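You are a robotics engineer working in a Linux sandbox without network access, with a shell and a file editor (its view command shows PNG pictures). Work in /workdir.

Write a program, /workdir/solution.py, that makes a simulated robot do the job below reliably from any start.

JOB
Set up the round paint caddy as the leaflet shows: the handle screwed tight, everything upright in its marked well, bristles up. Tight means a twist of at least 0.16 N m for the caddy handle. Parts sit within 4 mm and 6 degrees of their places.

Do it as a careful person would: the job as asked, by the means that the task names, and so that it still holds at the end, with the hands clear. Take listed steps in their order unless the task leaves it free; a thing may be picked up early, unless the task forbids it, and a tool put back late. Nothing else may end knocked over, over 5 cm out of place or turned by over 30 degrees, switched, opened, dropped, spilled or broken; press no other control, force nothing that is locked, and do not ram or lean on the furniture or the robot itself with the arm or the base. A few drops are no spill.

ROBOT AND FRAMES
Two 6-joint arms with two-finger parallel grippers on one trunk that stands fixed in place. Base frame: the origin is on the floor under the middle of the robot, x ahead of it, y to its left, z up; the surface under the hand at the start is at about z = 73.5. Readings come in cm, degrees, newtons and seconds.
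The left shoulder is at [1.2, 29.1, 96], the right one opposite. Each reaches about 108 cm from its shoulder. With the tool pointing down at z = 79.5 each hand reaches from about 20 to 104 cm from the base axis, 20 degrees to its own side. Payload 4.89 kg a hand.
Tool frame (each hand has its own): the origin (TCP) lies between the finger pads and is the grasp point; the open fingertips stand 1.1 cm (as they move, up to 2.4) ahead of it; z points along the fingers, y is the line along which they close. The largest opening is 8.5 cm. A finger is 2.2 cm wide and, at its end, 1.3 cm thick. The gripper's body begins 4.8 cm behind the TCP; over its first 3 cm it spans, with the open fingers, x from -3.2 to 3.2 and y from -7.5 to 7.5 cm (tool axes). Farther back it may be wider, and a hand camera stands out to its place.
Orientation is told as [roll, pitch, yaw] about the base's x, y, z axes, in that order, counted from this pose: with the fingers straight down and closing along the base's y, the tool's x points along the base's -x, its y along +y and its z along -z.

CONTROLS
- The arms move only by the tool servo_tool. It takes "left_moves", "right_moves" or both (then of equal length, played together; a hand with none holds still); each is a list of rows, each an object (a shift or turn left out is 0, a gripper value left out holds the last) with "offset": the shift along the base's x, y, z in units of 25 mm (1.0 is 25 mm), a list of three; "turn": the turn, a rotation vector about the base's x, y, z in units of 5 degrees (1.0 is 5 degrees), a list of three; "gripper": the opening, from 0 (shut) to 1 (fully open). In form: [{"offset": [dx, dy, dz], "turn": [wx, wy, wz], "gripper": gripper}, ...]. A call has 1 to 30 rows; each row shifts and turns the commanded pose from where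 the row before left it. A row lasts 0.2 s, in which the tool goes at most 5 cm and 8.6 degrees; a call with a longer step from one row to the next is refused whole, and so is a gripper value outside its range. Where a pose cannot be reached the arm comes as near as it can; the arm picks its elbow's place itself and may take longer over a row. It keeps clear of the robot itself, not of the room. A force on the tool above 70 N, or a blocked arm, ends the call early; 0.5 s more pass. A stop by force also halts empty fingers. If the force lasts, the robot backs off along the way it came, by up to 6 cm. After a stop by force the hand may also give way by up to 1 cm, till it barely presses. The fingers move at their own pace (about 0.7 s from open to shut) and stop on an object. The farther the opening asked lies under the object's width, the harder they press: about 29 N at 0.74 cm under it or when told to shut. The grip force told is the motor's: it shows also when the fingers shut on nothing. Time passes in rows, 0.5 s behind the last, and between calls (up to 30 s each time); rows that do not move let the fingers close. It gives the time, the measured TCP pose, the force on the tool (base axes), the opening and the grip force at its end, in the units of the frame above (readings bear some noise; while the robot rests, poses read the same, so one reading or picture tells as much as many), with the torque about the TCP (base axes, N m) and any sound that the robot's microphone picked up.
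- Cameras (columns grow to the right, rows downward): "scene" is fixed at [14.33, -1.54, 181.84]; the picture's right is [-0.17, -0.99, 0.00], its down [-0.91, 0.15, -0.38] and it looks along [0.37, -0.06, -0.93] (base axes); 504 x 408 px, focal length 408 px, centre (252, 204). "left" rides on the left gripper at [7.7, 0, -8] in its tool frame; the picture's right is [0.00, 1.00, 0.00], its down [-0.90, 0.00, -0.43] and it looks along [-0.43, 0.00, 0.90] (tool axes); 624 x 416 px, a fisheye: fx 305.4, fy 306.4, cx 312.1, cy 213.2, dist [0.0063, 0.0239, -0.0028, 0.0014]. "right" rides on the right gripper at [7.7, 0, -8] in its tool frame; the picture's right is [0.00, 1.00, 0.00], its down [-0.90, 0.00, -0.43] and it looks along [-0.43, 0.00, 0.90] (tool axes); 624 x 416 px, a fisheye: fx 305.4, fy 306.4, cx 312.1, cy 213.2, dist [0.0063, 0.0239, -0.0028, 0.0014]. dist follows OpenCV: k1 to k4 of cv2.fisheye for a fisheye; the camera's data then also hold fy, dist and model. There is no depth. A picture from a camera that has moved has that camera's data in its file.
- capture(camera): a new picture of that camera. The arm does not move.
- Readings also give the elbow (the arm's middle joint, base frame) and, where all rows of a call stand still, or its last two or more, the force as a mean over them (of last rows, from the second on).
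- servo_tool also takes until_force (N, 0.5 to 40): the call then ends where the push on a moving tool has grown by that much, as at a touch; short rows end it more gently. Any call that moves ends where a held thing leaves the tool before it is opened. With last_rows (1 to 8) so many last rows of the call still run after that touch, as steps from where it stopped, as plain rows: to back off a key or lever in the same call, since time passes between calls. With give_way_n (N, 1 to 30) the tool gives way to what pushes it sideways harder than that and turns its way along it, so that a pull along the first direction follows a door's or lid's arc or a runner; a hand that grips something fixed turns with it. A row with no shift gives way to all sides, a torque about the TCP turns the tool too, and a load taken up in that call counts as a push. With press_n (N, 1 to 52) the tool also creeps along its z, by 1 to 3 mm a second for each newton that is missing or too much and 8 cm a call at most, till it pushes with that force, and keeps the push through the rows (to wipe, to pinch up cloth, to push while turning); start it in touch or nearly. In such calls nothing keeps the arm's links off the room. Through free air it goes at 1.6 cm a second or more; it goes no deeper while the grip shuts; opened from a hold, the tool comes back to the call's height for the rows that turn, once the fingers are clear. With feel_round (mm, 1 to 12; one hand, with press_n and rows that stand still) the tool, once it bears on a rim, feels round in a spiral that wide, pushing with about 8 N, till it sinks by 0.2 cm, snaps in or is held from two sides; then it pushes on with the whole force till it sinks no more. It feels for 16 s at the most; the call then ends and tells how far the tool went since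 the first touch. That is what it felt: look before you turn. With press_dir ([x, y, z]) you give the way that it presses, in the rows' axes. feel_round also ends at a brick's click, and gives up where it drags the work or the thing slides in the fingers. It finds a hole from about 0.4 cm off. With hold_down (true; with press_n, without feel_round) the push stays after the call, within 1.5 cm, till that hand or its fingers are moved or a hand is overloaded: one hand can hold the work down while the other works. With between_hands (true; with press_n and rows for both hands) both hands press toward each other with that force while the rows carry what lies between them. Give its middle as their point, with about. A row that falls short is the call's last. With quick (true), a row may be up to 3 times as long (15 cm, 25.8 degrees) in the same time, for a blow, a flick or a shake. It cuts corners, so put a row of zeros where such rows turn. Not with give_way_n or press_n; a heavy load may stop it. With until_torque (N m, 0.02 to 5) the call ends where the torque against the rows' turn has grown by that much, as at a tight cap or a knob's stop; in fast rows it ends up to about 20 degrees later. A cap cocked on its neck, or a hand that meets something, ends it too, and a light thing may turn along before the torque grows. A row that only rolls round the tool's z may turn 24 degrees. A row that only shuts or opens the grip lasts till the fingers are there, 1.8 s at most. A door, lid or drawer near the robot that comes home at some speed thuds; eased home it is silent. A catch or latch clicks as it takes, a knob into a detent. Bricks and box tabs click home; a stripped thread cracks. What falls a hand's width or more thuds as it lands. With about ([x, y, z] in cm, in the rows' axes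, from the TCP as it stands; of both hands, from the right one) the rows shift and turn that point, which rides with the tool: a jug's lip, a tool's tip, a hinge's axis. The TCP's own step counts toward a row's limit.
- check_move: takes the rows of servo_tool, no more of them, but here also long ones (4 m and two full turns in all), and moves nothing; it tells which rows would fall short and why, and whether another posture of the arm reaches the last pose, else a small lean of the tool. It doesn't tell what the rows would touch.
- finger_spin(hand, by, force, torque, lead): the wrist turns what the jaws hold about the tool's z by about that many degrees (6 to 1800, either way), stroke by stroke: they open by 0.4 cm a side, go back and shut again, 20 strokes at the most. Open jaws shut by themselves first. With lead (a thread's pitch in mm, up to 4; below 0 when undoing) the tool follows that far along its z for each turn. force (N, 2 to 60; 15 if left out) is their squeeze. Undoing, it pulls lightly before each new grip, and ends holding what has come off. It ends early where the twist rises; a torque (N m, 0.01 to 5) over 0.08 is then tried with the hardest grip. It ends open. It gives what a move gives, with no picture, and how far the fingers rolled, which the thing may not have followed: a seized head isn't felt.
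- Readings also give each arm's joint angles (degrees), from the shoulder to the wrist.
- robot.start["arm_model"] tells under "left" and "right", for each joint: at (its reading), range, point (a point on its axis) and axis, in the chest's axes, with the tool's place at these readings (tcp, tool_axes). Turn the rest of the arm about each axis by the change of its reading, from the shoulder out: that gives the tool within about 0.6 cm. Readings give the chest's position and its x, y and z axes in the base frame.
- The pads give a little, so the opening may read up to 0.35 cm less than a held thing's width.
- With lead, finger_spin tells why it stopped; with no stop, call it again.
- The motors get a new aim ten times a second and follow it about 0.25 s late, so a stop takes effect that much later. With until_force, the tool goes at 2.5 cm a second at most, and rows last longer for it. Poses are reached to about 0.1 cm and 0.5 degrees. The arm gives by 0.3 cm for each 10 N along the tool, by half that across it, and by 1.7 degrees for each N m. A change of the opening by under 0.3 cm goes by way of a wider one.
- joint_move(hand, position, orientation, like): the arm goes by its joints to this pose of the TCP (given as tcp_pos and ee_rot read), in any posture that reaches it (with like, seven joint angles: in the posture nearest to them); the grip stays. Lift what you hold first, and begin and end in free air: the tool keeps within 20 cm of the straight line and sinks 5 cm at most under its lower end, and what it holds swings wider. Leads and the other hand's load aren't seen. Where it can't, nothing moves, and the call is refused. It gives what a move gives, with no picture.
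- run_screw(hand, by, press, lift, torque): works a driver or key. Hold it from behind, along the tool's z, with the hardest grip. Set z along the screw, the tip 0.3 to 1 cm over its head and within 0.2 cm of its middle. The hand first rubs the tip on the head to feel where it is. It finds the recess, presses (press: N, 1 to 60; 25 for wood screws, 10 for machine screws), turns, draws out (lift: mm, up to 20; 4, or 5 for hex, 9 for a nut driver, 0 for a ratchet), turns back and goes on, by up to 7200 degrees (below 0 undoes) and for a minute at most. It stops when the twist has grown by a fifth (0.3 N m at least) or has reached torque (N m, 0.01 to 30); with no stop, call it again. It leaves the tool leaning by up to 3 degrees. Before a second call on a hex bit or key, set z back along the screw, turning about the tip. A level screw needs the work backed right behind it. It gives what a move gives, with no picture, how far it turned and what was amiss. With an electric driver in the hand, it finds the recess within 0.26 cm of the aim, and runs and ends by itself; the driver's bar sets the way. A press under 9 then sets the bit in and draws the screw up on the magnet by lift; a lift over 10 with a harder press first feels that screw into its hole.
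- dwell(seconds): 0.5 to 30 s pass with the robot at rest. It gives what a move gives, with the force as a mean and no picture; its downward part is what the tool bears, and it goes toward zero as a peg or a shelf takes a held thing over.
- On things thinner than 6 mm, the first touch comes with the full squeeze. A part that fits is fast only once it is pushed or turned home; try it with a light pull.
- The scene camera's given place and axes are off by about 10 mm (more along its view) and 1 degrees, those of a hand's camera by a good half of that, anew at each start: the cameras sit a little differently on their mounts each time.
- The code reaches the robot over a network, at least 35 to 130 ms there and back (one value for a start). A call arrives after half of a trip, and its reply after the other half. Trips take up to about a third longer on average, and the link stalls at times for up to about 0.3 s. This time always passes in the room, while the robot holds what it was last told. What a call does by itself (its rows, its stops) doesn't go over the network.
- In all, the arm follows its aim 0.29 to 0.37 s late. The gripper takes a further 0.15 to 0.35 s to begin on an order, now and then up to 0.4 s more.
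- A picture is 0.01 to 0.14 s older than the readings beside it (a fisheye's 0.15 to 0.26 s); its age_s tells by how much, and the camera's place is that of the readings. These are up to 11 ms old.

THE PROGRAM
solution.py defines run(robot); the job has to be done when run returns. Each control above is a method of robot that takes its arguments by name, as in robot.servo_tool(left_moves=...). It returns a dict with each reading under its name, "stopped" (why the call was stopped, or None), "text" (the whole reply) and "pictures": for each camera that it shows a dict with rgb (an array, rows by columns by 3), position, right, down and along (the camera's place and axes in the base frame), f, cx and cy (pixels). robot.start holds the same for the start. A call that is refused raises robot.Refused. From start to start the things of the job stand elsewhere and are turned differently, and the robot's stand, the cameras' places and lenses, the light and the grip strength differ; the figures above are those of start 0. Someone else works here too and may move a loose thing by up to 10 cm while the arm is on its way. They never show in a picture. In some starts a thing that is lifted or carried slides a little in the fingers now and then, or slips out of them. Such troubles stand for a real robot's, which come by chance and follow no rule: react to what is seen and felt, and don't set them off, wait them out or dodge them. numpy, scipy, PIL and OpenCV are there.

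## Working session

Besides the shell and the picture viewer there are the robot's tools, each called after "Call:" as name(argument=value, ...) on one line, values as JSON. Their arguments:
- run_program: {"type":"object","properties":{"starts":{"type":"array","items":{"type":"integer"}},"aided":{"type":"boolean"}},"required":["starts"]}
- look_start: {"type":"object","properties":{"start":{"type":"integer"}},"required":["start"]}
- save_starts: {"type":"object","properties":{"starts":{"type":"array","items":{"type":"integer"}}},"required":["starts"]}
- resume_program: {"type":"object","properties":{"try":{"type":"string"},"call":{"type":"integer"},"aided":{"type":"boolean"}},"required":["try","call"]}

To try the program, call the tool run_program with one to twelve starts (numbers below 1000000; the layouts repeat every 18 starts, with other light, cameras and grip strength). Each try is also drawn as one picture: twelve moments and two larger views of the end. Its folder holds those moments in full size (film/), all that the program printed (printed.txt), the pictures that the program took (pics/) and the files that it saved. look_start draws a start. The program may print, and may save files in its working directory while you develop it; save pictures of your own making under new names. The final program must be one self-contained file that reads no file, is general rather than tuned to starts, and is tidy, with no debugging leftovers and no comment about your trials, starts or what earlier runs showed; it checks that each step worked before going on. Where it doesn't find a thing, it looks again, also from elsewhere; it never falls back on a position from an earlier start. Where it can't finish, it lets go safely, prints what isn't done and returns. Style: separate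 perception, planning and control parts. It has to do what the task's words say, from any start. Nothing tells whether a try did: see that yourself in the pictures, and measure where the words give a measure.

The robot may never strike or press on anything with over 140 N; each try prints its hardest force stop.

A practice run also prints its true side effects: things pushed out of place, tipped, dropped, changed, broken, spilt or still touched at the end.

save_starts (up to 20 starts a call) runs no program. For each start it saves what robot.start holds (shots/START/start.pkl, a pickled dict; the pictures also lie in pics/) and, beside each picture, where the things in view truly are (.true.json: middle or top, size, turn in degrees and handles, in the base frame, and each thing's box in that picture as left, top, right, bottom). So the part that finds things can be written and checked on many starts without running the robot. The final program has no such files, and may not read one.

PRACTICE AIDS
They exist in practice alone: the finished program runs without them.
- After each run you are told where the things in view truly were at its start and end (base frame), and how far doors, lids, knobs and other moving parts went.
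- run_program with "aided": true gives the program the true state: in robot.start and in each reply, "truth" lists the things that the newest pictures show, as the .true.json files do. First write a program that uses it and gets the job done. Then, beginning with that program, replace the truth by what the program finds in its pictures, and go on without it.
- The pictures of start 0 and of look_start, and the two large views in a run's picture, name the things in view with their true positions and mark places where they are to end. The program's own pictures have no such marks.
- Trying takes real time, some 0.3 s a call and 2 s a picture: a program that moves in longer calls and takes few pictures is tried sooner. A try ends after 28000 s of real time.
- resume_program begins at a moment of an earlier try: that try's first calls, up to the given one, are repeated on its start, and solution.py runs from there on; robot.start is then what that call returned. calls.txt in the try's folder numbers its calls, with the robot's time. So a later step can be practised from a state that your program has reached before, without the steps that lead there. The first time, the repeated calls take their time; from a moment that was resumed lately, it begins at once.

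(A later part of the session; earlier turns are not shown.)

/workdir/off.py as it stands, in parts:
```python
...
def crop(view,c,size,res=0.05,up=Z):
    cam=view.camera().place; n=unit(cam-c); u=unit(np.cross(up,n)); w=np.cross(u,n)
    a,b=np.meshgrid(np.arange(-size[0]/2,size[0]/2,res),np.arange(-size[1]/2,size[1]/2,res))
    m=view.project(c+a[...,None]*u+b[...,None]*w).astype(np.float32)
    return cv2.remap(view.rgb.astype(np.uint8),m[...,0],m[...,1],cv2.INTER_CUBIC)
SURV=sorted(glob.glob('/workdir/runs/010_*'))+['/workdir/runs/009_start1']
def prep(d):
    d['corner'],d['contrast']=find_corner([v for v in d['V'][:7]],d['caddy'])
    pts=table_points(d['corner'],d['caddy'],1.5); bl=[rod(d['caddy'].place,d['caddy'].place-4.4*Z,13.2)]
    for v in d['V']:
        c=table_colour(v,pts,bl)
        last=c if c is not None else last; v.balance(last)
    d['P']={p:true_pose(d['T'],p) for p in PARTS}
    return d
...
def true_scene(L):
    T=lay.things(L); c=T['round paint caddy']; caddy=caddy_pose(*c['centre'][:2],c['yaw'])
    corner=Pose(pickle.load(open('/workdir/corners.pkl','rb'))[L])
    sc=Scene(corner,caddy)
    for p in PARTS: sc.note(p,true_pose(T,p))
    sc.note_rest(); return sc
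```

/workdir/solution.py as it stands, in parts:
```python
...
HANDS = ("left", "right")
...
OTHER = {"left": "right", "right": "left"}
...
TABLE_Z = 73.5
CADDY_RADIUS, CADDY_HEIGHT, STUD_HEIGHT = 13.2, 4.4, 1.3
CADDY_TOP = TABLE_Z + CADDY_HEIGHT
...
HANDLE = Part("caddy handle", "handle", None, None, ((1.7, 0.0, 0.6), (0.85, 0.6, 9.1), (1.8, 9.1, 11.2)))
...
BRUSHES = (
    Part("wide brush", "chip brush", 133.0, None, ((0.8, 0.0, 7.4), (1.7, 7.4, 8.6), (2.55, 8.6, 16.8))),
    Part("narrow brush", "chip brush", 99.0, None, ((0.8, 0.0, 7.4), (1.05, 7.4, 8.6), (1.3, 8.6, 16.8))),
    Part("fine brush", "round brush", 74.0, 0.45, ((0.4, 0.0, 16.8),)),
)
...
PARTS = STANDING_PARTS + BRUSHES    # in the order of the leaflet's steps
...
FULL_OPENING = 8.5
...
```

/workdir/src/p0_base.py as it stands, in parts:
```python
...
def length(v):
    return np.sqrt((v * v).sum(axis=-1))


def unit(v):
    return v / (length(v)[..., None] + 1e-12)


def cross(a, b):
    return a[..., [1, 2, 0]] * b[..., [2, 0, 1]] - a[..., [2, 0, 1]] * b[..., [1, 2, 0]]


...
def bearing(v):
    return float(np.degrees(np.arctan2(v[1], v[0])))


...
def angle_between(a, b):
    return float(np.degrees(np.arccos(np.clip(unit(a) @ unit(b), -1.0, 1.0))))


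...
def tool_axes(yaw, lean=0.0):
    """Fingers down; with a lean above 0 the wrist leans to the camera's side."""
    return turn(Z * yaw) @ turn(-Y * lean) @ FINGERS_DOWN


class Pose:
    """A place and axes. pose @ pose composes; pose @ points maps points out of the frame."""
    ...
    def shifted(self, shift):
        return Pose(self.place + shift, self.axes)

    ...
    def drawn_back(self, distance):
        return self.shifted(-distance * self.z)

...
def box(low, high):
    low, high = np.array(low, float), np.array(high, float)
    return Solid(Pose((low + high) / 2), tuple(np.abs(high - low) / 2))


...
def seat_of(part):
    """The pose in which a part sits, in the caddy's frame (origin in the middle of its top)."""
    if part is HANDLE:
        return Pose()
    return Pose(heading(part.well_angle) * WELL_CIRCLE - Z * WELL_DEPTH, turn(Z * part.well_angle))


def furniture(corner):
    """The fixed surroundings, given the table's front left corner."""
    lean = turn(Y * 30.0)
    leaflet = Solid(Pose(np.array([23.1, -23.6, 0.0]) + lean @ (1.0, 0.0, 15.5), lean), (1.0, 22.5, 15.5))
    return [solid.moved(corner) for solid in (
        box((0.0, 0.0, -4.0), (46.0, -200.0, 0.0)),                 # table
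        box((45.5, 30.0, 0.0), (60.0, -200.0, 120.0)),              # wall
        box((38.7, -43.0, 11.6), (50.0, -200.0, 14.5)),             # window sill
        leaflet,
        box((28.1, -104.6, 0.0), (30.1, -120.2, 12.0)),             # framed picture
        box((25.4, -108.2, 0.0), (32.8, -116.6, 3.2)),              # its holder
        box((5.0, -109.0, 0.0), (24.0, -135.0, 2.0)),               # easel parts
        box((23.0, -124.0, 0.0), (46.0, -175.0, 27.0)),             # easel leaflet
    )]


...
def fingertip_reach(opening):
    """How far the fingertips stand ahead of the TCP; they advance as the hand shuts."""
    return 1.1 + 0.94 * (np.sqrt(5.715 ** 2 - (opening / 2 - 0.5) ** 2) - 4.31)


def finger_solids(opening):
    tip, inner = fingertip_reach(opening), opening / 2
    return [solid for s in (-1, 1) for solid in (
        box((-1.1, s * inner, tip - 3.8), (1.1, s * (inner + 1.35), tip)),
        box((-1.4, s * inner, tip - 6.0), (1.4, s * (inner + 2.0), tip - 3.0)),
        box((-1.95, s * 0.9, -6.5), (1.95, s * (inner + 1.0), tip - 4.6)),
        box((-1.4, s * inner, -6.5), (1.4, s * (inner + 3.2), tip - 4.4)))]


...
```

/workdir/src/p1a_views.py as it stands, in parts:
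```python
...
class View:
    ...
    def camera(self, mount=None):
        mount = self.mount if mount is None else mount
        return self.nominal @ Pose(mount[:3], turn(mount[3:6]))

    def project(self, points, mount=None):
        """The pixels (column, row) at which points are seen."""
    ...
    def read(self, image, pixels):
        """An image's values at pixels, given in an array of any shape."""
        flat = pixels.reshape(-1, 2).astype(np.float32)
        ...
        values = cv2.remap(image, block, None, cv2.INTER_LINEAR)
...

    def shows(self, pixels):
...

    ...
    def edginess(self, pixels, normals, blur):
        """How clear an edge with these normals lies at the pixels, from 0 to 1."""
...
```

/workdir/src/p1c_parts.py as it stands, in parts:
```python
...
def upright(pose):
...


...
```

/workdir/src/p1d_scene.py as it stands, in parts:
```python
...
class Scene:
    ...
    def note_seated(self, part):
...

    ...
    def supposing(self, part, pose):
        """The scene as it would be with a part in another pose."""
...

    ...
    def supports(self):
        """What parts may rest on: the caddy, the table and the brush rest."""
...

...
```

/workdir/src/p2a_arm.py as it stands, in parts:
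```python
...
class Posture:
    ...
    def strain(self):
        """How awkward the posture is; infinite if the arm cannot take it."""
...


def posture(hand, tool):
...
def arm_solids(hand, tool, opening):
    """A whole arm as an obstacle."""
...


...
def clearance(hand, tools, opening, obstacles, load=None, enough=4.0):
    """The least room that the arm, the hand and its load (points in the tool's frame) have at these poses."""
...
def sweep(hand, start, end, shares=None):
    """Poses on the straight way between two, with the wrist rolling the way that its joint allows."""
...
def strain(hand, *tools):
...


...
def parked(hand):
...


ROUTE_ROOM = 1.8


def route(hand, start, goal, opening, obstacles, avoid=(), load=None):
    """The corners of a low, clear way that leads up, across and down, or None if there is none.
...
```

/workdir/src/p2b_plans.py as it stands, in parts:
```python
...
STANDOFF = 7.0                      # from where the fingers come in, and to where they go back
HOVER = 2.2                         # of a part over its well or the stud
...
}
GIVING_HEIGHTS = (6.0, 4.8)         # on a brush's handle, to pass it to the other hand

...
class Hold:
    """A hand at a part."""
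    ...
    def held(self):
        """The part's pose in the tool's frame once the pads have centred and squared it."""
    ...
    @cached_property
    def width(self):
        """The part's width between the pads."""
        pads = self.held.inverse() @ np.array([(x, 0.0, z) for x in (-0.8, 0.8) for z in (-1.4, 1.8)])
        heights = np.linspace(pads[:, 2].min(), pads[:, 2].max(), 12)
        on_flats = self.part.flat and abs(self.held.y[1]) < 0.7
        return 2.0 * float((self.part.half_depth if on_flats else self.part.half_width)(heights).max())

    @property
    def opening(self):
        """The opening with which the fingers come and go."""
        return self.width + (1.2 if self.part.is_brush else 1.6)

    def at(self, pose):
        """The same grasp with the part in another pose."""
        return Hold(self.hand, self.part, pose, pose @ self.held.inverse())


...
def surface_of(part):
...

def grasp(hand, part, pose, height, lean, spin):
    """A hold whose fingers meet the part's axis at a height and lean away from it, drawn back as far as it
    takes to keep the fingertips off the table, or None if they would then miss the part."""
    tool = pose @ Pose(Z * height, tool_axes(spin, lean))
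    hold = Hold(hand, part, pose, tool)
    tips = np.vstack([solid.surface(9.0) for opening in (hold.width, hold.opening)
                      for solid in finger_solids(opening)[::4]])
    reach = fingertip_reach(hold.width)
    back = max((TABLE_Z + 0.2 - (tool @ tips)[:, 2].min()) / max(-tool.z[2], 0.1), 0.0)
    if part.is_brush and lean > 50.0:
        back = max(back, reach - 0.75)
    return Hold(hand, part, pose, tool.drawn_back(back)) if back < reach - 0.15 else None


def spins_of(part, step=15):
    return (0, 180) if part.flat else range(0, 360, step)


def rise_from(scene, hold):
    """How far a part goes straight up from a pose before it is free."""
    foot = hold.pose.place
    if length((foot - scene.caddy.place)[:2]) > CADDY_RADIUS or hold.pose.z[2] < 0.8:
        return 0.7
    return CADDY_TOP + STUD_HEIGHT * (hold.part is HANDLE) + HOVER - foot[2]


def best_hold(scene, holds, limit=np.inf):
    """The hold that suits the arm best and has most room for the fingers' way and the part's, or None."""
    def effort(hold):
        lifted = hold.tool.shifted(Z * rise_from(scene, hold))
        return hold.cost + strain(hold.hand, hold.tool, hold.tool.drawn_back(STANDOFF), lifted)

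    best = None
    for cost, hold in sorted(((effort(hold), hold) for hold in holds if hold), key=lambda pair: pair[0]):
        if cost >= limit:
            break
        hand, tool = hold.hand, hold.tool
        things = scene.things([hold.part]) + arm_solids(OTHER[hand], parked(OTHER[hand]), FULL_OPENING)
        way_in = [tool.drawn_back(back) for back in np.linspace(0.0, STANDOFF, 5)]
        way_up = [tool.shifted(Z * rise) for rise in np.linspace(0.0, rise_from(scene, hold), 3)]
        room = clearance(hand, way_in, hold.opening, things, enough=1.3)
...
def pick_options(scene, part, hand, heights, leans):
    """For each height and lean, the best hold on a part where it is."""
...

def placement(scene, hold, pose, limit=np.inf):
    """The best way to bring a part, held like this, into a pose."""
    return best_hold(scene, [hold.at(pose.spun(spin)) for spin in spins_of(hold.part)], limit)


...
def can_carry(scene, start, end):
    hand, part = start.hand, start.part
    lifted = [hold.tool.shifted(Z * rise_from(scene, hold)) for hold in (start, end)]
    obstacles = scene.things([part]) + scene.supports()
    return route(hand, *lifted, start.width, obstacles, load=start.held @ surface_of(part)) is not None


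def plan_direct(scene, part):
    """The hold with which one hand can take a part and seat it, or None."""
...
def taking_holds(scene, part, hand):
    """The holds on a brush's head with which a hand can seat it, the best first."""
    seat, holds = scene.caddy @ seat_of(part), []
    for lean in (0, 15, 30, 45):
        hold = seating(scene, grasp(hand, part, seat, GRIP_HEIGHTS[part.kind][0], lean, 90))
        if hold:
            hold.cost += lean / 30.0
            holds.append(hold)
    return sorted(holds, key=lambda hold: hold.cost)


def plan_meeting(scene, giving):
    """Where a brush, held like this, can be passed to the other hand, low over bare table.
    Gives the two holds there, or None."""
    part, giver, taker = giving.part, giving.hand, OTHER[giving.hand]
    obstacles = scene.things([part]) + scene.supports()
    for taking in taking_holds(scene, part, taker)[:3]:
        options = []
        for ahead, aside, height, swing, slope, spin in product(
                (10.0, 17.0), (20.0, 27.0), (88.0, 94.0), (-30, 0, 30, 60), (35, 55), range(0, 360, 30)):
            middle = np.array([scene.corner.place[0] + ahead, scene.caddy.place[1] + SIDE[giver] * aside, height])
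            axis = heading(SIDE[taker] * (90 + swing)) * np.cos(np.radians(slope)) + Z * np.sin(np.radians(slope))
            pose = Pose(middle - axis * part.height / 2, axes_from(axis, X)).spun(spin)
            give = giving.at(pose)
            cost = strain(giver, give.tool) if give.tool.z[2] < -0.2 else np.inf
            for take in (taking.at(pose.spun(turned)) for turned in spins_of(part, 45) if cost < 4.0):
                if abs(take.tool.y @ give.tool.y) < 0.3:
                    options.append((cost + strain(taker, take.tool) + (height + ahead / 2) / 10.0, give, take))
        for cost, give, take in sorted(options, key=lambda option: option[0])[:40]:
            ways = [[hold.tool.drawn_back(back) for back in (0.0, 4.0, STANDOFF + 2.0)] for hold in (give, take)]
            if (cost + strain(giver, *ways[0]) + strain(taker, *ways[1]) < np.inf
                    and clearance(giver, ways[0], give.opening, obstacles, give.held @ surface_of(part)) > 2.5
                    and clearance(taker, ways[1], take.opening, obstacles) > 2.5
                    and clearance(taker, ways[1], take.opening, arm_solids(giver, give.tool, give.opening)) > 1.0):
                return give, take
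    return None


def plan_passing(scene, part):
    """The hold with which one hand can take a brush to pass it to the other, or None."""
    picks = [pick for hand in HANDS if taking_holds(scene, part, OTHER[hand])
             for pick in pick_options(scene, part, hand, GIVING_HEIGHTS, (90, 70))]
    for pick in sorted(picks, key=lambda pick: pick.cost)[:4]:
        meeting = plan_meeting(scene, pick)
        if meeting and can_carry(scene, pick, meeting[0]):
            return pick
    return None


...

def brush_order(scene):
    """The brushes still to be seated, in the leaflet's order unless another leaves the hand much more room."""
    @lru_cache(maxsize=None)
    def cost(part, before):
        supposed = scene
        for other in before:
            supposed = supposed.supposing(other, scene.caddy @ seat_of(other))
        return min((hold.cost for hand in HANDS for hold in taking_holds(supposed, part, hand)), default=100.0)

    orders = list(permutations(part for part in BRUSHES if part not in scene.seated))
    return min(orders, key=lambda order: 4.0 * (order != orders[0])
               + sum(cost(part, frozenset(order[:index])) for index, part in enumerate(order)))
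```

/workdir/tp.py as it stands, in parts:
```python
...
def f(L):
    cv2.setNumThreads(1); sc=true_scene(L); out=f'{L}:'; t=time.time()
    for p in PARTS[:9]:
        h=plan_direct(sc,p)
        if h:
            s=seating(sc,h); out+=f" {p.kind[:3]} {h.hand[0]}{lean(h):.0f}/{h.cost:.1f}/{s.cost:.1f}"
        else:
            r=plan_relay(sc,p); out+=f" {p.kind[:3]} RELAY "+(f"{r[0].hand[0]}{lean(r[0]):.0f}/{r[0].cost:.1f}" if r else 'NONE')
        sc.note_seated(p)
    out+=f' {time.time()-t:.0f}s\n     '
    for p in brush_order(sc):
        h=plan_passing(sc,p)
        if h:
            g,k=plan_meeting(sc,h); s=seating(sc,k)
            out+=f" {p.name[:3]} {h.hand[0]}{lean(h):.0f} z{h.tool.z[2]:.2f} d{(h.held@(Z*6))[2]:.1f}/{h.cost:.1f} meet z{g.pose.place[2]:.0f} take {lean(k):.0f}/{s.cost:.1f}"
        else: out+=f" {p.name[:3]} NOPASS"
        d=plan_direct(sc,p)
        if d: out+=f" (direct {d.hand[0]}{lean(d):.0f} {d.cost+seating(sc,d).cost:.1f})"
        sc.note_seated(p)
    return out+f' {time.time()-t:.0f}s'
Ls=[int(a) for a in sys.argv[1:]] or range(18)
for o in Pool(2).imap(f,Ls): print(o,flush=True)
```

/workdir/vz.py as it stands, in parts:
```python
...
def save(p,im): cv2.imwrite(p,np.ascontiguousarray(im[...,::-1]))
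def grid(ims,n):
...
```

```bash
cd /workdir && export OMP_NUM_THREADS=1 OPENBLAS_NUM_THREADS=1 && time timeout 550 python3 tp.py
```

```text
0: han r0/0.0/0.0 bea r0/0.1/0.0 pot r15/0.1/0.0 jar l0/0.0/0.0 gli r0/0.0/0.0 gli r0/0.0/0.1 met r0/0.0/0.0 met l0/0.0/0.0 met l0/0.0/0.2 15s
      wid r90 z-1.00 d1.7/0.4 meet z83 take 0/0.0 nar r90 z-1.00 d1.7/0.4 meet z83 take 0/1.8 fin r90 z-0.97 d1.7/1.5 meet z83 take 0/1.8 25s
1: han r0/0.0/0.0 bea l0/0.0/0.0 pot l0/0.0/0.1 jar l0/0.0/0.0 gli l0/0.0/0.0 gli l0/0.1/0.1 met l0/0.0/0.0 met l0/0.0/0.0 met r0/0.0/0.2 13s
      wid r90 z-1.00 d1.7/0.7 meet z81 take 0/0.1 nar r90 z-1.00 d1.7/0.6 meet z81 take 15/1.3 fin r90 z-0.87 d2.1/3.4 meet z81 take 0/2.0 21s
2: han r0/0.0/0.0 bea l0/0.0/1.1 pot r15/0.1/0.0 jar r0/0.0/0.0 gli r0/0.0/0.0 gli l0/0.0/0.2 met l0/0.0/0.1 met l0/0.0/0.0 met r0/0.0/0.3 14s
      wid r90 z-1.00 d1.7/0.5 meet z81 take 0/0.0 nar r90 z-0.98 d1.7/2.7 meet z81 take 0/2.7 fin r90 z-0.87 d2.1/5.4 meet z81 take 0/3.7 22s
3: han r0/0.0/0.0 bea r30/0.3/0.1 pot r0/0.0/0.0 jar r15/0.1/0.3 gli r0/0.0/0.0 gli l0/0.0/0.1 met l0/0.0/0.0 met l0/0.0/0.0 met r0/0.0/0.3 13s
      wid r90 z-1.00 d1.7/0.4 meet z81 take 0/0.1 nar r90 z-0.98 d1.7/2.3 meet z81 take 0/3.7 fin NOPASS 18s
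4: han r0/0.0/0.0 bea r15/0.1/0.2 pot r30/0.2/0.0 jar l30/0.2/1.1 gli r0/0.0/0.0 gli l0/0.0/0.2 met l30/0.2/0.1 met l15/0.1/0.0 met r0/0.0/0.4 11s
      wid r90 z-1.00 d1.7/0.6 meet z81 take 30/0.1 nar NOPASS fin NOPASS 15s
5: han r0/0.1/0.0 bea l0/0.0/0.0 pot r0/0.0/0.0 jar r0/0.0/0.0 gli r0/0.1/0.0 gli l0/0.0/0.2 met r0/0.0/0.0 met l0/0.0/0.0 met r0/0.0/0.3 14s
      wid r90 z-1.00 d1.7/0.5 meet z81 take 0/0.0 nar r90 z-1.00 d1.7/0.5 meet z81 take 0/1.8 fin r90 z-0.97 d1.7/2.3 meet z81 take 0/2.5 23s
6: han r0/0.0/0.0 bea l0/0.0/0.0 pot r15/0.1/0.0 jar r0/0.0/0.0 gli r0/0.0/0.0 gli l0/0.0/0.2 met l0/0.0/0.1 met l0/0.0/0.0 met RELAY r30/0.7 19s
      wid r90 z-1.00 d1.7/0.6 meet z81 take 0/0.1 nar r90 z-0.98 d1.7/2.5 meet z83 take 15/1.2 fin NOPASS 27s
7: han r0/0.0/0.0 bea r30/0.2/0.2 pot r0/0.0/0.0 jar r0/0.0/0.0 gli r0/0.0/0.0 gli r0/0.0/0.1 met r15/0.1/0.0 met l0/0.0/0.0 met r0/0.0/0.4 14s
      wid r90 z-1.00 d1.7/0.4 meet z83 take 0/0.0 nar r90 z-0.98 d1.7/2.4 meet z83 take 0/4.1 fin NOPASS 21s
8: han l0/0.0/0.0 bea l0/0.0/0.0 pot l0/0.0/0.1 jar l0/0.0/0.1 gli r0/0.0/0.0 gli l0/0.0/0.1 met l0/0.0/0.0 met l0/0.0/0.0 met r0/0.0/0.3 13s
      wid r90 z-1.00 d1.7/0.6 meet z81 take 0/0.1 nar r90 z-1.00 d1.7/0.6 meet z81 take 0/1.9 fin r90 z-0.87 d2.1/2.8 meet z81 take 0/2.3 21s
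9: han r0/0.0/1.7 bea l30/0.4/0.2 pot l15/0.1/3.7 jar r0/0.0/0.0 gli r0/0.0/0.0 gli l0/0.0/0.1 met r60/3.2/2.1 met r15/0.1/0.1 met r0/0.0/0.1 12s
      wid r90 z-1.00 d1.7/0.6 meet z81 take 0/0.2 nar r70 z-0.92 d1.9/3.0 meet z81 take 0/1.6 fin NOPASS 18s
10: han r0/0.0/0.0 bea l0/0.0/0.0 pot l0/0.5/0.0 jar l0/0.0/0.0 gli r0/0.0/0.0 gli l0/0.0/0.1 met l0/0.0/0.1 met r0/0.0/0.1 met r0/0.0/0.1 14s
      wid r90 z-1.00 d1.7/0.5 meet z81 take 0/0.3 nar r90 z-0.98 d1.7/2.4 meet z81 take 0/1.7 fin NOPASS 21s
11: han r0/0.0/0.0 bea r0/0.0/0.0 pot l0/0.0/0.0 jar r15/0.1/1.7 gli l0/0.0/0.0 gli r0/0.0/0.5 met r15/0.1/0.0 met l0/0.8/0.2 met l0/0.0/0.1 17s
      wid l90 z-1.00 d1.7/0.1 meet z83 take 0/0.0 nar r90 z-1.00 d1.7/0.6 meet z83 take 15/0.4 fin r90 z-0.87 d2.1/4.5 meet z83 take 15/1.0 27s
12: han r0/0.0/0.0 bea l0/0.0/0.0 pot l0/0.0/0.1 jar r0/0.0/0.0 gli r0/0.0/0.0 gli l0/0.0/0.2 met l0/0.0/0.0 met l0/0.0/0.0 met l0/0.0/0.4 15s
      wid l90 z-1.00 d1.7/0.2 meet z83 take 0/0.3 nar l90 z-0.98 d1.7/2.2 meet z83 take 15/1.2 fin NOPASS 24s
13: han r0/0.0/0.0 bea r15/0.1/0.2 pot r0/0.0/0.0 jar r0/0.0/0.0 gli r0/0.0/0.0 gli r0/0.0/0.1 met r0/0.0/0.0 met l0/0.0/0.0 met r0/0.0/0.3 16s
      wid r90 z-1.00 d1.7/0.4 meet z81 take 15/0.1 nar NOPASS fin NOPASS 21s
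14: han r0/0.0/0.0 bea l0/0.0/1.6 pot r15/0.1/0.0 jar r0/0.0/0.0 gli r0/0.0/0.0 gli l0/0.0/0.2 met r0/0.0/0.0 met l0/0.0/0.0 met r0/0.0/0.3 13s
      wid r90 z-1.00 d1.7/0.5 meet z81 take 0/0.1 nar r90 z-0.98 d1.7/2.5 meet z81 take 0/3.5 fin NOPASS 20s
15: han r0/0.1/0.0 bea r30/0.3/0.2 pot l30/0.2/0.8 jar l15/0.1/0.0 gli r0/0.0/0.0 gli r0/0.0/0.1 met r15/0.1/0.0 met l0/0.1/0.0 met r0/0.0/0.3 13s
      wid r90 z-1.00 d1.7/0.6 meet z81 take 15/0.1 nar NOPASS fin NOPASS 17s
16: han r0/0.0/0.0 bea l0/0.0/0.0 pot l0/0.0/0.1 jar l15/0.1/0.0 gli l0/0.0/0.0 gli r0/0.0/0.1 met l0/0.0/0.1 met l0/0.0/0.0 met r0/0.0/0.2 14s
      wid l90 z-1.00 d1.7/0.2 meet z81 take 0/0.4 nar r90 z-1.00 d1.7/0.6 meet z83 take 15/1.2 fin r90 z-1.00 d1.7/0.6 meet z81 take 0/1.9 (direct r60 3.6) 25s
17: han r0/0.0/0.0 bea r0/0.0/0.0 pot r15/0.3/0.0 jar r0/0.0/0.0 gli r0/0.0/0.0 gli l0/0.0/0.2 met r15/0.1/0.0 met l0/0.0/0.0 met r0/0.0/0.4 13s
      wid r90 z-1.00 d1.7/0.6 meet z81 take 15/0.1 nar NOPASS fin NOPASS 18s
real	3m15.946s
user	6m23.008s
sys	0m0.210s
```

```bash
cd /workdir && export OMP_NUM_THREADS=1 OPENBLAS_NUM_THREADS=1 && cat > t3.py <<'E'
exec(open('off.py').read())
from multiprocessing import Pool
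def lean(h): return angle_between(h.held.z,-Z)
def f(L):
    sc=true_scene(L); out=f'{L}:'
    for p in PARTS[:9]: sc.note_seated(p)
    for p in BRUSHES:
        mid=sc.loose[p]@(Z*6)-sc.corner.place
        out+=f"\n   {p.name[:3]} at {mid[0]:.1f} take "+' '.join(f"{h.hand[0]}{lean(h):.0f}/{h.cost:.1f}" for hand in HANDS for h in taking_holds(sc,p,hand))
        out+=' | pick '+' '.join(f"{h.hand[0]}{lean(h):.0f}/{h.cost:.1f}" for hand in HANDS for h in pick_options(sc,p,hand,GIVING_HEIGHTS,(90,70)))
        sc.note_seated(p)
    return out
for o in Pool(2).imap(f,[3,4,6,7,9,10,12,13,14,15,17]): print(o,flush=True)
E
python3 t3.py
```

```text
3:
   wid at 25.4 take l0/0.1 l15/0.6 l30/1.2 l45/1.9 r15/3.3 r30/3.8 r45/4.6 | pick r90/0.4 r70/0.5 r90/1.9 r70/2.0
   nar at 32.0 take l0/3.7 r15/2.1 r30/3.9 r0/4.4 r45/6.1 | pick r90/2.3 r70/3.0 r90/3.8 r70/4.1
   fin at 36.4 take l15/5.6 l30/7.7 r15/1.8 r0/3.2 r30/4.4 | pick 
4:
   wid at 24.7 take l30/1.1 l45/1.7 l15/2.3 r30/3.4 r45/3.6 | pick r90/0.6 r70/0.8 r90/2.1 r70/2.3
   nar at 31.2 take r45/8.4 | pick r90/2.0 r70/1.0 r90/4.1 r70/2.3
   fin at 35.5 take r15/3.3 r30/4.6 | pick r90/4.9 r90/7.8
6:
   wid at 25.2 take l0/0.1 l15/0.6 l30/1.2 l45/1.9 r0/0.4 r15/1.0 r30/1.8 r45/2.7 | pick l90/1.8 l90/2.9 r90/0.6 r70/0.7 r90/2.1 r70/2.2
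   nar at 31.9 take l15/1.7 l0/1.8 l30/4.7 r15/1.2 r0/1.9 r30/3.8 r45/6.0 | pick l90/3.9 l90/5.0 r90/2.5 r70/3.1 r90/4.1 r70/4.2
   fin at 36.4 take l0/1.9 l15/2.2 l30/5.0 r15/1.7 r0/1.8 r30/4.3 | pick 
7:
   wid at 25.4 take l0/0.0 l15/0.5 l30/1.1 l45/1.7 r0/0.3 r15/0.9 r30/1.6 r45/2.5 | pick r90/0.4 r70/0.6 r90/2.0 r70/2.1
   nar at 32.2 take l0/4.1 r15/1.4 r0/2.0 r30/4.0 r45/6.2 | pick r90/2.4 r70/3.0 r90/3.9 r70/4.2
   fin at 36.7 take r15/1.9 r0/2.0 r30/4.5 | pick 
9:
   wid at 26.2 take l0/0.2 l15/0.8 l30/1.5 l45/2.4 r15/0.5 r0/0.7 r30/1.1 r45/1.6 | pick r90/0.6 r70/0.7 r90/2.1 r70/2.2
   nar at 32.9 take l0/1.6 | pick r90/3.3 r70/3.0 r90/5.3 r70/4.5
   fin at 37.4 take l0/3.1 | pick 
10:
   wid at 25.2 take l0/0.3 l15/0.9 l30/1.7 l45/2.6 r0/0.0 r15/0.5 r30/1.0 r45/1.6 | pick l90/1.4 l90/2.5 r90/0.5 r70/0.7 r90/2.0 r70/2.2
   nar at 32.0 take l0/1.7 l15/2.2 l30/4.7 r0/1.6 r15/4.3 | pick l90/3.5 l90/4.6 r90/2.4 r70/3.1 r90/4.0 r70/4.2
   fin at 36.5 take l0/1.6 l15/3.0 r0/1.6 r15/5.3 | pick 
12:
   wid at 25.3 take l0/0.0 l15/0.5 l30/1.1 l45/1.7 r0/0.3 r15/1.0 r30/1.7 r45/2.7 | pick l90/0.2 l70/3.2 l90/1.7 l70/4.2 r90/0.7 r70/0.8 r90/2.2 r70/2.3
   nar at 32.1 take l15/1.1 l0/1.8 l30/3.7 l45/6.0 r15/1.7 r0/1.9 r30/4.3 r45/7.5 | pick l90/2.2 l90/3.7 r90/2.6 r70/3.2 r90/4.1 r70/4.3
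   fin at 36.6 take l15/1.8 l0/1.9 l30/4.5 r0/1.8 r15/2.5 r30/5.6 | pick 
13:
   wid at 21.8 take l15/0.6 l30/1.2 l0/1.7 l45/1.8 r15/2.3 r30/2.5 r0/2.5 r45/3.0 | pick r90/0.4 r70/0.6 r90/1.9 r70/2.1
   nar at 28.6 take r15/2.0 r30/3.9 r0/4.0 r45/6.2 | pick r90/0.4 r70/0.8 r90/1.9 r70/2.1
   fin at 33.1 take r15/1.8 r0/2.9 r30/4.4 | pick r90/1.5 r70/1.7 r90/3.0 r70/3.2
14:
   wid at 25.1 take l0/0.1 l15/0.6 l30/1.2 l45/1.8 r0/2.5 r15/2.5 r30/2.8 r45/3.5 | pick r90/0.5 r70/0.7 r90/2.0 r70/2.2
   nar at 31.9 take l0/3.5 r15/1.7 r0/3.8 r30/3.9 r45/6.1 | pick r90/2.5 r70/3.1 r90/4.0 r70/4.2
   fin at 36.4 take l0/4.4 l15/5.7 l30/8.0 r15/1.8 r0/2.7 r30/4.4 | pick 
15:
   wid at 26.0 take l15/0.6 l30/1.1 l45/1.8 r30/2.8 r15/2.9 r45/3.1 | pick r90/0.6 r70/0.8 r90/2.1 r70/2.3
   nar at 32.7 take r15/3.4 r30/5.2 r45/6.8 | pick r90/3.0 r70/3.2 r90/5.4 r70/4.3
   fin at 37.1 take r15/2.1 r0/4.1 r30/4.5 | pick 
17:
   wid at 25.7 take l15/0.6 l30/1.1 l45/1.7 l0/2.1 r0/0.2 r15/0.8 r30/1.6 r45/2.5 | pick r90/0.6 r70/0.8 r90/2.1 r70/2.3
   nar at 32.2 take r15/1.4 r0/2.0 r30/4.0 r45/6.2 | pick r90/2.8 r70/2.3 r90/4.3 r70/4.4
   fin at 36.5 take r15/1.9 r0/2.0 r30/4.5 | pick 
```

```bash
cd /workdir && export OMP_NUM_THREADS=1 OPENBLAS_NUM_THREADS=1 && python3 - <<'E'
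p='src/p2b_plans.py'; s=open(p).read()
s=s.replace("(1.2 if self.part.is_brush else 1.6)","(0.9 if self.part.is_brush else 1.6)")
old=s[s.index("def grasp("):s.index("def placement(")]
new='''def grasp(hand, part, pose, height, lean, spin):
    """A hold whose fingers meet the part's axis at a height and lean away from it, drawn back as far as it
    takes to keep the fingertips off the table, or None if they would then miss the part."""
    hold = Hold(hand, part, pose, pose @ Pose(Z * height, tool_axes(spin, lean)))
    tool, reach = hold.tool, fingertip_reach(hold.width)
    tips = np.array(list(product((-1.1, 1.1), np.array([-0.5, 0.5]) * hold.opening + (-1.35, 1.35), [reach])))
    back = max((TABLE_Z + 0.15 - (tool @ tips)[:, 2].min()) / max(-tool.z[2], 0.1), 0.0)
    if part.is_brush and lean > 50.0:
        back = max(back, reach - 0.75)
    if back > reach - 0.2:
        return None
    return Hold(hand, part, pose, tool.drawn_back(back), 1.2 / (reach - back) + lean / 40.0 * upright(pose))


def spins_of(part, step=15):
    return (0, 180) if part.flat else range(0, 360, step)


def lifted(scene, hold):
    """The tool's pose with the part just free of what it rests on or in."""
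    foot = hold.pose.place
    if length((foot - scene.caddy.place)[:2]) > CADDY_RADIUS or hold.pose.z[2] < 0.8:
        return hold.tool.drawn_back(0.8 / max(-hold.tool.z[2], 0.4))
    return hold.tool.shifted(Z * (CADDY_TOP + STUD_HEIGHT * (hold.part is HANDLE) + HOVER - foot[2]))


def best_hold(scene, holds, limit=np.inf):
    """The hold that suits the arm best and has most room for the fingers' way and the part's, or None."""
    def effort(hold):
        return hold.cost + strain(hold.hand, hold.tool, hold.tool.drawn_back(STANDOFF), lifted(scene, hold))

    best = None
    for cost, hold in sorted(((effort(hold), hold) for hold in holds if hold), key=lambda pair: pair[0]):
        if cost >= limit:
            break
        hand, tool = hold.hand, hold.tool
        things = scene.things([hold.part]) + arm_solids(OTHER[hand], parked(OTHER[hand]), FULL_OPENING)
        way_in = [tool.drawn_back(back) for back in np.linspace(0.0, STANDOFF, 5)]
        room = clearance(hand, way_in, hold.opening, things, enough=1.4)
        if room > 0.25:
            room = clearance(hand, sweep(hand, tool, lifted(scene, hold)), hold.width, things, enough=room)
        cost += 1.3 / max(room, 0.01) - 1.3 / 1.4
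        if room > 0.25 and cost < limit and min(clearance(hand, [tool], opening, scene.supports(), enough=1.0)
                                                for opening in (hold.width, hold.opening)) > 0.1:
            best, limit = Hold(hand, hold.part, hold.pose, tool, cost), cost
    return best


def pick_options(scene, part, hand, heights, leans):
    """For each height and lean, the best hold on a part where it is."""
    pose = scene.loose[part]
    spins = [spin for spin in range(0, 360, 2 if part.is_brush else 15) if not part.flat or (spin + 14) % 90 <= 28]
    for (rank, height), lean in product(enumerate(heights), leans):
        holds = [grasp(hand, part, pose, height, lean, spin) for spin in spins
                 if (pose.axes @ tool_axes(spin, lean))[2, 2] < -0.3]
        for hold in filter(None, holds):
            hold.cost += 1.5 * rank + 1.5 * (1.0 + hold.tool.z[2]) + 4.0 * abs(hold.tool.y[2])
        hold = best_hold(scene, holds)
        if hold:
            yield hold


'''
s=s.replace(old,new)
s=s.replace('''    lifted = [hold.tool.shifted(Z * rise_from(scene, hold)) for hold in (start, end)]
    obstacles = scene.things([part]) + scene.supports()
    return route(hand, *lifted, start.width, obstacles, load=start.held @ surface_of(part)) is not None
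''','''    obstacles = scene.things([part]) + scene.supports()
    return bool(route(hand, lifted(scene, start), lifted(scene, end), start.width, obstacles, load=start.load))
''')
s=s.replace('''    def at(self, pose):''','''    @property
    def load(self):
        """Points of the part's surface in the tool's frame."""
        return self.held @ surface_of(self.part)

    def at(self, pose):''')
s=s.replace("give.held @ surface_of(part))","give.load)")
old=s[s.index("def brush_order("):]
new='''def brush_order(scene):
    """The brushes still to be seated, in the leaflet's order unless that leaves the hand too little room."""
    @lru_cache(maxsize=None)
    def takers(part):
        return [OTHER[hand] for hand in HANDS
                if part not in scene.loose or any(pick_options(scene, part, hand, GIVING_HEIGHTS, (90,)))]

    @lru_cache(maxsize=None)
    def cost(part, before):
        supposed = scene
        for other in before:
            supposed = supposed.supposing(other, scene.caddy @ seat_of(other))
        return min((hold.cost for hand in takers(part) for hold in taking_holds(supposed, part, hand)), default=100.0)

    orders = list(permutations(part for part in BRUSHES if part not in scene.seated))
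    return min(orders, key=lambda order: 5.0 * (order != orders[0])
               + sum(cost(part, frozenset(order[:index])) for index, part in enumerate(order)))
'''
s=s.replace(old,new)
s=s.replace("for lean in (0, 15, 30, 45):\n        hold = seating","for lean in (0, 10, 20, 30, 40, 50):\n        hold = seating").replace("hold.cost += lean / 30.0","hold.cost += lean / 40.0")
s=s.replace("GIVING_HEIGHTS = (6.0, 4.8)","GIVING_HEIGHTS = (6.0, 4.7, 7.2)")
s=s.replace("GIVING_HEIGHTS, (90, 70))]","GIVING_HEIGHTS, (90,))]")
open(p,'w').write(s)
p='tp.py'; s=open(p).read()
s=s.replace("    for p in PARTS[:9]:\n","    for p in PARTS[:9]:\n        if 'B' in sys.argv: sc.note_seated(p); continue\n").replace("for a in sys.argv[1:]]","for a in sys.argv[1:] if a!='B']").replace("d=plan_direct(sc,p)\n","d=None\n").replace("z{h.tool.z[2]:.2f}","r{angle_between(h.tool.z,-Z):.0f}")
open(p,'w').write(s)
E
time timeout 550 python3 tp.py B | grep -v '^[0-9]*: 0s'
```

```text
      wid r90 r0 d1.7/2.0 meet z83 take 0/0.0 nar r90 r0 d1.7/2.0 meet z83 take 0/0.7 fin r90 r4 d1.7/2.3 meet z83 take 0/0.7 13s
      wid r90 r0 d1.7/2.3 meet z81 take 0/0.1 nar r90 r0 d1.7/2.3 meet z81 take 0/0.8 fin NOPASS 16s
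      wid r90 r0 d1.7/2.1 meet z81 take 0/0.0 nar r90 r4 d1.7/2.4 meet z81 take 0/1.6 fin r90 r30 d2.0/6.0 meet z81 take 0/2.6 9s
      wid r90 r0 d1.7/2.0 meet z81 take 0/0.1 nar r90 r8 d1.7/2.6 meet z81 take 0/2.6 fin r90 r32 d2.1/7.2 meet z81 take 10/3.5 8s
      fin r90 r28 d1.9/8.5 meet z81 take 40/1.0 wid r90 r0 d1.7/2.2 meet z81 take 30/0.1 nar NOPASS 6s
      wid r90 r0 d1.7/2.1 meet z81 take 0/0.0 nar r90 r0 d1.7/2.1 meet z81 take 0/0.7 fin r90 r16 d1.7/3.2 meet z81 take 0/1.4 9s
      wid r90 r0 d1.7/2.2 meet z81 take 0/0.1 nar r90 r6 d1.7/2.6 meet z81 take 0/0.8 fin r90 r32 d2.1/7.0 meet z81 take 0/0.8 13s
      fin r90 r32 d2.1/9.3 meet z83 take 20/0.0 nar r90 r8 d1.7/2.7 meet z83 take 20/0.3 wid r90 r0 d1.7/2.0 meet z83 take 0/0.1 8s
      wid r90 r0 d1.7/2.2 meet z81 take 0/0.1 nar r90 r0 d1.7/2.2 meet z81 take 0/0.8 fin l90 r34 d2.2/11.8 meet z83 take 20/1.0 14s
      wid r90 r0 d1.7/2.2 meet z81 take 0/0.2 nar r90 r14 d1.7/3.2 meet z81 take 0/0.6 fin r90 r34 d2.2/13.3 meet z81 take 0/2.0 7s
      wid r90 r0 d1.7/2.1 meet z81 take 0/0.3 nar r90 r8 d1.7/2.7 meet z81 take 0/0.6 fin r90 r32 d2.1/7.2 meet z81 take 0/0.5 13s
      wid l90 r0 d1.7/1.7 meet z83 take 0/0.0 nar l90 r4 d1.7/2.1 meet z83 take 10/0.0 fin NOPASS 14s
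      wid l90 r0 d1.7/1.8 meet z83 take 0/0.3 nar l90 r12 d1.7/2.7 meet z83 take 0/0.8 fin r90 r32 d2.1/7.4 meet z83 take 10/0.5 13s
      fin r90 r12 d1.7/3.4 meet z83 take 20/0.0 nar r90 r0 d1.7/2.0 meet z83 take 30/0.6 wid r90 r0 d1.7/2.0 meet z81 take 10/0.1 7s
      wid r90 r0 d1.7/2.1 meet z81 take 0/0.1 nar r90 r6 d1.7/2.6 meet z81 take 0/2.4 fin r90 r30 d2.0/6.8 meet z81 take 0/3.3 9s
      fin r90 r34 d2.2/11.7 meet z81 take 30/0.1 nar r90 r12 d1.7/3.2 meet z81 take 40/0.9 wid r90 r0 d1.7/2.2 meet z81 take 20/0.1 7s
      wid l90 r0 d1.7/1.8 meet z81 take 0/0.4 nar r90 r0 d1.7/2.2 meet z81 take 0/0.8 fin r90 r0 d1.7/2.2 meet z81 take 0/0.8 12s
      fin r90 r32 d2.1/9.5 meet z81 take 30/0.1 nar r90 r8 d1.7/2.9 meet z83 take 30/0.5 wid r90 r0 d1.7/2.2 meet z81 take 10/0.0 7s
real	1m35.424s
user	3m4.534s
sys	0m0.217s
```

```bash
cd /workdir && export OMP_NUM_THREADS=1 OPENBLAS_NUM_THREADS=1 && cat > t3.py <<'E'
exec(open('off.py').read())
ims=[]
for r in (SURV[5],SURV[10]):
    d=prep(load(r)); c=d['corner']; V=d['V']
    for i in (7,9,11,12):
        v=V[i]; y=-80 if i>9 else -66
        mid=c@(38.7,y,13.0); im=crop(v,mid,(14,10),0.04,up=Z)
        cam=v.camera().place; n=unit(cam-mid); u=unit(cross(Z,n)); w=cross(u,n)
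        for z in (11.6,14.5):
            for yy in np.arange(-4,4.1,1.0):
                p=c@(38.7,y+yy,z); t=((mid-cam)@n)/((p-cam)@n); q=cam+t*(p-cam)-mid
                cv2.circle(im,(int((q@u+7)/.04),int((q@w+5)/.04)),1,(255,0,0),-1)
        ims.append(im)
vz.save('v/a.png',vz.grid(ims,4))
# fit lower and upper edge of the sill
for r in SURV:
    d=prep(load(r)); c=d['corner']; V=d['V']; out=''
    for z in (11.6,14.5):
        best=[]
        xs,zs=np.meshgrid(np.arange(37.5,40,.05),np.arange(z-1,z+1,.05)); S=np.zeros(xs.shape)
        for v in V[:13]:
            ys=np.arange(-100,-50,1.0); P=c@np.stack([xs[...,None]+0*ys,ys+0*xs[...,None],zs[...,None]+0*ys],-1)
            px=v.project(P); t=unit(v.project(P+Y*.1)-px); nrm=np.stack([t[...,1],-t[...,0]],-1)
            S+=(v.edginess(px,nrm,1.0)*v.shows(px).all(axis=(0,1))).sum(-1)
        i=np.unravel_index(S.argmax(),S.shape); out+=f" x {xs[i]:.2f} z {zs[i]:.2f} abs {xs[i]+c.place[0]:.2f} |"
    print(d['start']%18,out)
E
python3 t3.py
```

```text
0  x 38.70 z 11.65 abs 79.03 | x 38.80 z 14.10 abs 79.13 |
2  x 38.90 z 11.65 abs 94.09 | x 38.95 z 14.15 abs 94.14 |
4  x 38.90 z 11.50 abs 99.33 | x 39.40 z 13.80 abs 99.83 |
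6  x 39.55 z 11.25 abs 84.81 | x 39.75 z 13.70 abs 85.01 |
7  x 38.80 z 11.65 abs 89.21 | x 38.95 z 14.05 abs 89.36 |
9  x 39.05 z 11.55 abs 99.37 | x 38.85 z 14.20 abs 99.17 |
10  x 38.60 z 11.70 abs 84.11 | x 39.10 z 13.95 abs 84.61 |
11  x 38.85 z 11.55 abs 79.25 | x 38.80 z 14.15 abs 79.20 |
12  x 38.95 z 11.45 abs 84.38 | x 39.35 z 13.75 abs 84.78 |
13  x 38.60 z 11.70 abs 94.13 | x 38.95 z 14.00 abs 94.48 |
15  x 38.85 z 11.60 abs 99.21 | x 39.40 z 13.85 abs 99.76 |
16  x 39.25 z 11.40 abs 84.54 | x 39.30 z 13.90 abs 84.59 |
1  x 39.40 z 11.25 abs 89.69 | x 39.50 z 13.75 abs 89.79 |
```

View /workdir/v/a.png

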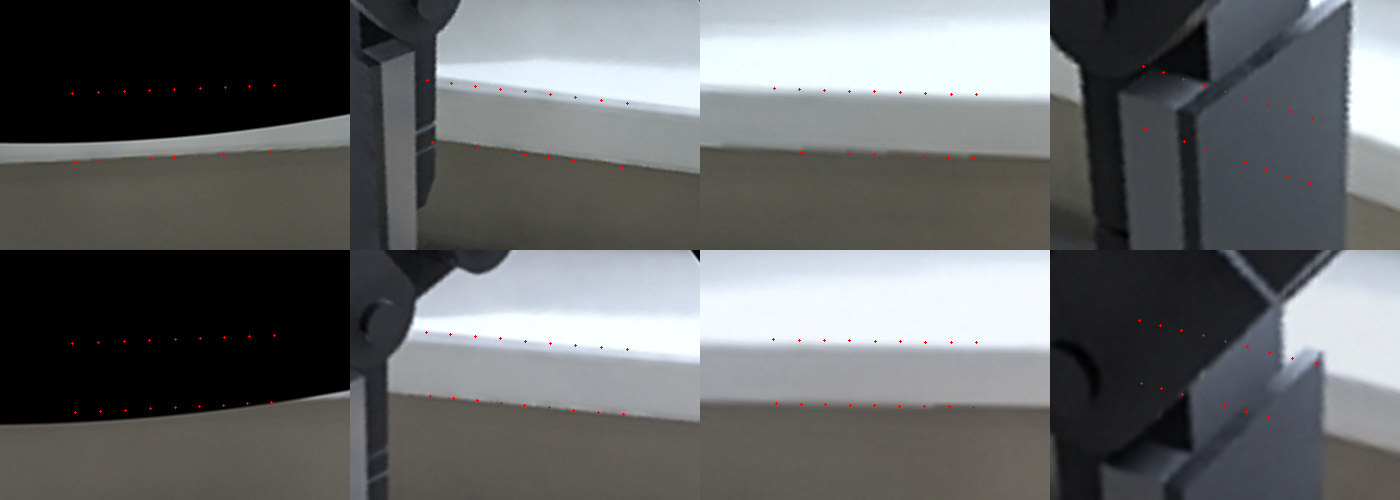

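```bash
cd /workdir && export OMP_NUM_THREADS=1 OPENBLAS_NUM_THREADS=1 && python3 - <<'E'
p='src/p0_base.py'; s=open(p).read()
s=s.replace("box((38.7, -43.0, 11.6), (50.0, -200.0, 14.5))","box((38.8, -43.0, 11.6), (50.0, -200.0, 14.5))").replace("s * (inner + 1.35), tip)","s * (inner + 1.3), tip)")
open(p,'w').write(s)
p='src/p2b_plans.py'; s=open(p).read()
s=s.replace("+ (-1.35, 1.35), [reach]","+ (-1.3, 1.3), [reach]").replace("(TABLE_Z + 0.15 - (tool","(TABLE_Z + 0.02 - (tool")
old=s[s.index("        if room > 0.25 and cost < limit and min("):s.index("            best, limit = Hold(")]
new='''        if room > 0.25 and cost < limit and all(clearance(hand, [tool], opening, scene.supports(), enough=1.0) > 0.0
                                                for opening in (hold.width, hold.opening)):
'''
s=s.replace(old,new)
s=s.replace('''        things = scene.things([hold.part]) + arm_solids(OTHER[hand], parked(OTHER[hand]), FULL_OPENING)
''','''        things = scene.things([hold.part]) + scene.supports()[:1] + parked_arm(OTHER[hand])
''')
open(p,'w').write(s)
p='src/p2a_arm.py'; s=open(p).read()
s=s.replace('''ROUTE_ROOM = 1.8
''','''@lru_cache(maxsize=None)
def parked_arm(hand):
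    return arm_solids(hand, parked(hand), FULL_OPENING)


ROUTE_ROOM = 1.8
''')
open(p,'w').write(s)
E
cat > t3.py <<'E'
exec(open('off.py').read())
def lean(h): return angle_between(h.held.z,-Z)
for L in (1,11,8):
    sc=true_scene(L)
    for p in PARTS[:11]: sc.note_seated(p)
    p=BRUSHES[2]; print(L,sc.loose[p]@(Z*6)-sc.corner.place)
    for hand in HANDS:
        print(' take',hand,[(round(lean(h)),round(h.cost,1)) for h in taking_holds(sc,p,hand)])
        for h in pick_options(sc,p,hand,GIVING_HEIGHTS,(90,)):
            m=plan_meeting(sc,h); print('  pick',hand,round(h.cost,1),angle_between(h.tool.z,-Z),h.held.place,bool(m),m and can_carry(sc,h,m[0]))
sc=true_scene(4)
for p in PARTS[:9]: sc.note_seated(p)
for p in BRUSHES:
    print(p.name,[(hand,round(lean(h)),round(h.cost,1),bearing(-h.tool.z)) for hand in HANDS for h in taking_holds(sc,p,hand)])
sc.note_seated(BRUSHES[2]); p=BRUSHES[1];print(p.name,[(hand,round(lean(h)),round(h.cost,1),bearing(-h.tool.z)) for hand in HANDS for h in taking_holds(sc,p,hand)])
seat=sc.caddy@seat_of(p)
for hand in HANDS:
  for l in (10,20,30,40,50):
    for sp in (90,270):
        h=grasp(hand,p,seat,12.9,l,sp); P=posture(hand,h.tool); print(hand,l,sp,round(bearing(-h.tool.z)),round(P.stretch,1),round(posture(hand,h.tool.drawn_back(7)).stretch,1),round(posture(hand,lifted(sc,h)).stretch,1),round(P.roll),round(P.bend),round(clearance(hand,[h.tool],h.opening,sc.things([p])),2))
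E
python3 t3.py
```

```text
1 [ 35.4  -82.97   1.6 ]
 take left [(0, 0.9), (10, 1.0), (20, 1.9), (30, 3.4), (40, 6.6)]
  pick left 4.7 26.000000000212374 [ 6.   -0.    1.71] False None
  pick left 6.4 24.00000000023608 [ 4.7  -0.    1.67] False None
  pick left 7.8 28.000000000191775 [ 7.2  -0.    1.77] True True
 take right [(10, 0.8), (20, 1.4), (30, 2.5), (0, 2.9), (40, 4.3)]
  pick right 4.6 26.000000000212374 [ 6.   -0.    1.71] False None
  pick right 6.2 26.000000000212374 [ 4.7  -0.    1.71] False None
  pick right 7.6 26.000000000212374 [ 7.2  -0.    1.71] False None
11 [ 34.68 -83.2    1.6 ]
 take left [(10, 0.4), (0, 0.6), (20, 1.1), (30, 2.1), (40, 3.8)]
 take right [(10, 0.4), (0, 0.5), (20, 1.1), (30, 2.0), (40, 3.6)]
  pick right 4.0 22.000000000263725 [6.   0.   1.67] False None
  pick right 6.8 18.00000000033583 [4.7  0.   1.67] False None
  pick right 7.0 24.0000000002361 [7.2  0.   1.67] False None
8 [ 34.36 -88.     1.6 ]
 take left [(0, 1.2), (10, 1.4), (20, 2.7), (30, 5.3), (40, 8.6)]
  pick left 10.2 38.00000000011887 [6.   0.   2.09] True True
  pick left 10.2 34.00000000014331 [4.7  0.   1.96] True True
 take right [(20, 1.5), (10, 2.2), (30, 2.5), (40, 4.3)]
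  pick right 3.8 22.000000000263725 [6.   0.   1.67] False None
  pick right 5.3 20.00000000029644 [ 4.7  -0.    1.67] False None
  pick right 6.8 22.000000000263725 [7.2  0.   1.67] False None
wide brush [('left', 30, 0.9, 132.99999999999997), ('left', 40, 1.2, 132.99999999999997), ('left', 20, 1.4, 132.99999999999997), ('left', 50, 1.5, 133.0), ('right', 40, 3.2, 132.99999999999997), ('right', 30, 3.2, 132.99999999999997), ('right', 50, 3.3, 133.0), ('right', 20, 3.4, 132.99999999999997)]
narrow brush [('right', 40, 4.4, -81.0), ('right', 50, 4.8, -81.0)]
fine brush [('left', 40, 2.0, 133.99999999999997), ('left', 30, 2.9, 133.99999999999997), ('left', 50, 4.1, 118.99999999999997), ('right', 20, 0.5, -166.0), ('right', 30, 0.8, -166.0), ('right', 10, 1.1, -166.0), ('right', 40, 1.2, -151.00000000000003), ('right', 50, 2.0, -121.0)]
narrow brush []
left 10 90 -81 92.0 94.3 93.1 124 8 0.27
left 10 270 99 86.4 87.1 87.5 -61 -9 1.87
left 20 90 -81 94.8 97.8 95.9 127 16 0.15
left 20 270 99 83.8 83.7 84.8 -62 -18 1.52
left 30 90 -81 97.7 101.3 98.7 131 24 -0.35
left 30 270 99 81.5 80.6 82.3 -62 -27 0.5
left 40 90 -81 100.5 104.8 101.5 136 30 -0.38
left 40 270 99 79.5 77.8 80.1 -61 -36 -0.2
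left 50 90 -81 103.4 108.1 104.2 142 36 -0.38
left 50 270 99 78.0 75.6 78.4 -59 -46 -0.97
right 10 90 -81 81.7 83.1 82.9 88 10 0.27
right 10 270 99 83.7 85.6 84.8 -97 -10 1.87
right 20 90 -81 80.9 82.1 82.0 91 20 0.15
right 20 270 99 84.7 86.9 85.8 -100 -20 1.52
right 30 90 -81 80.2 81.2 81.2 93 30 -0.35
right 30 270 99 85.8 88.3 86.8 -104 -29 0.5
right 40 90 -81 79.7 80.6 80.6 97 40 -0.38
right 40 270 99 86.9 89.8 87.9 -108 -39 -0.2
right 50 90 -81 79.3 80.2 80.1 101 49 -0.38
right 50 270 99 88.1 91.3 88.9 -114 -47 -0.97
```

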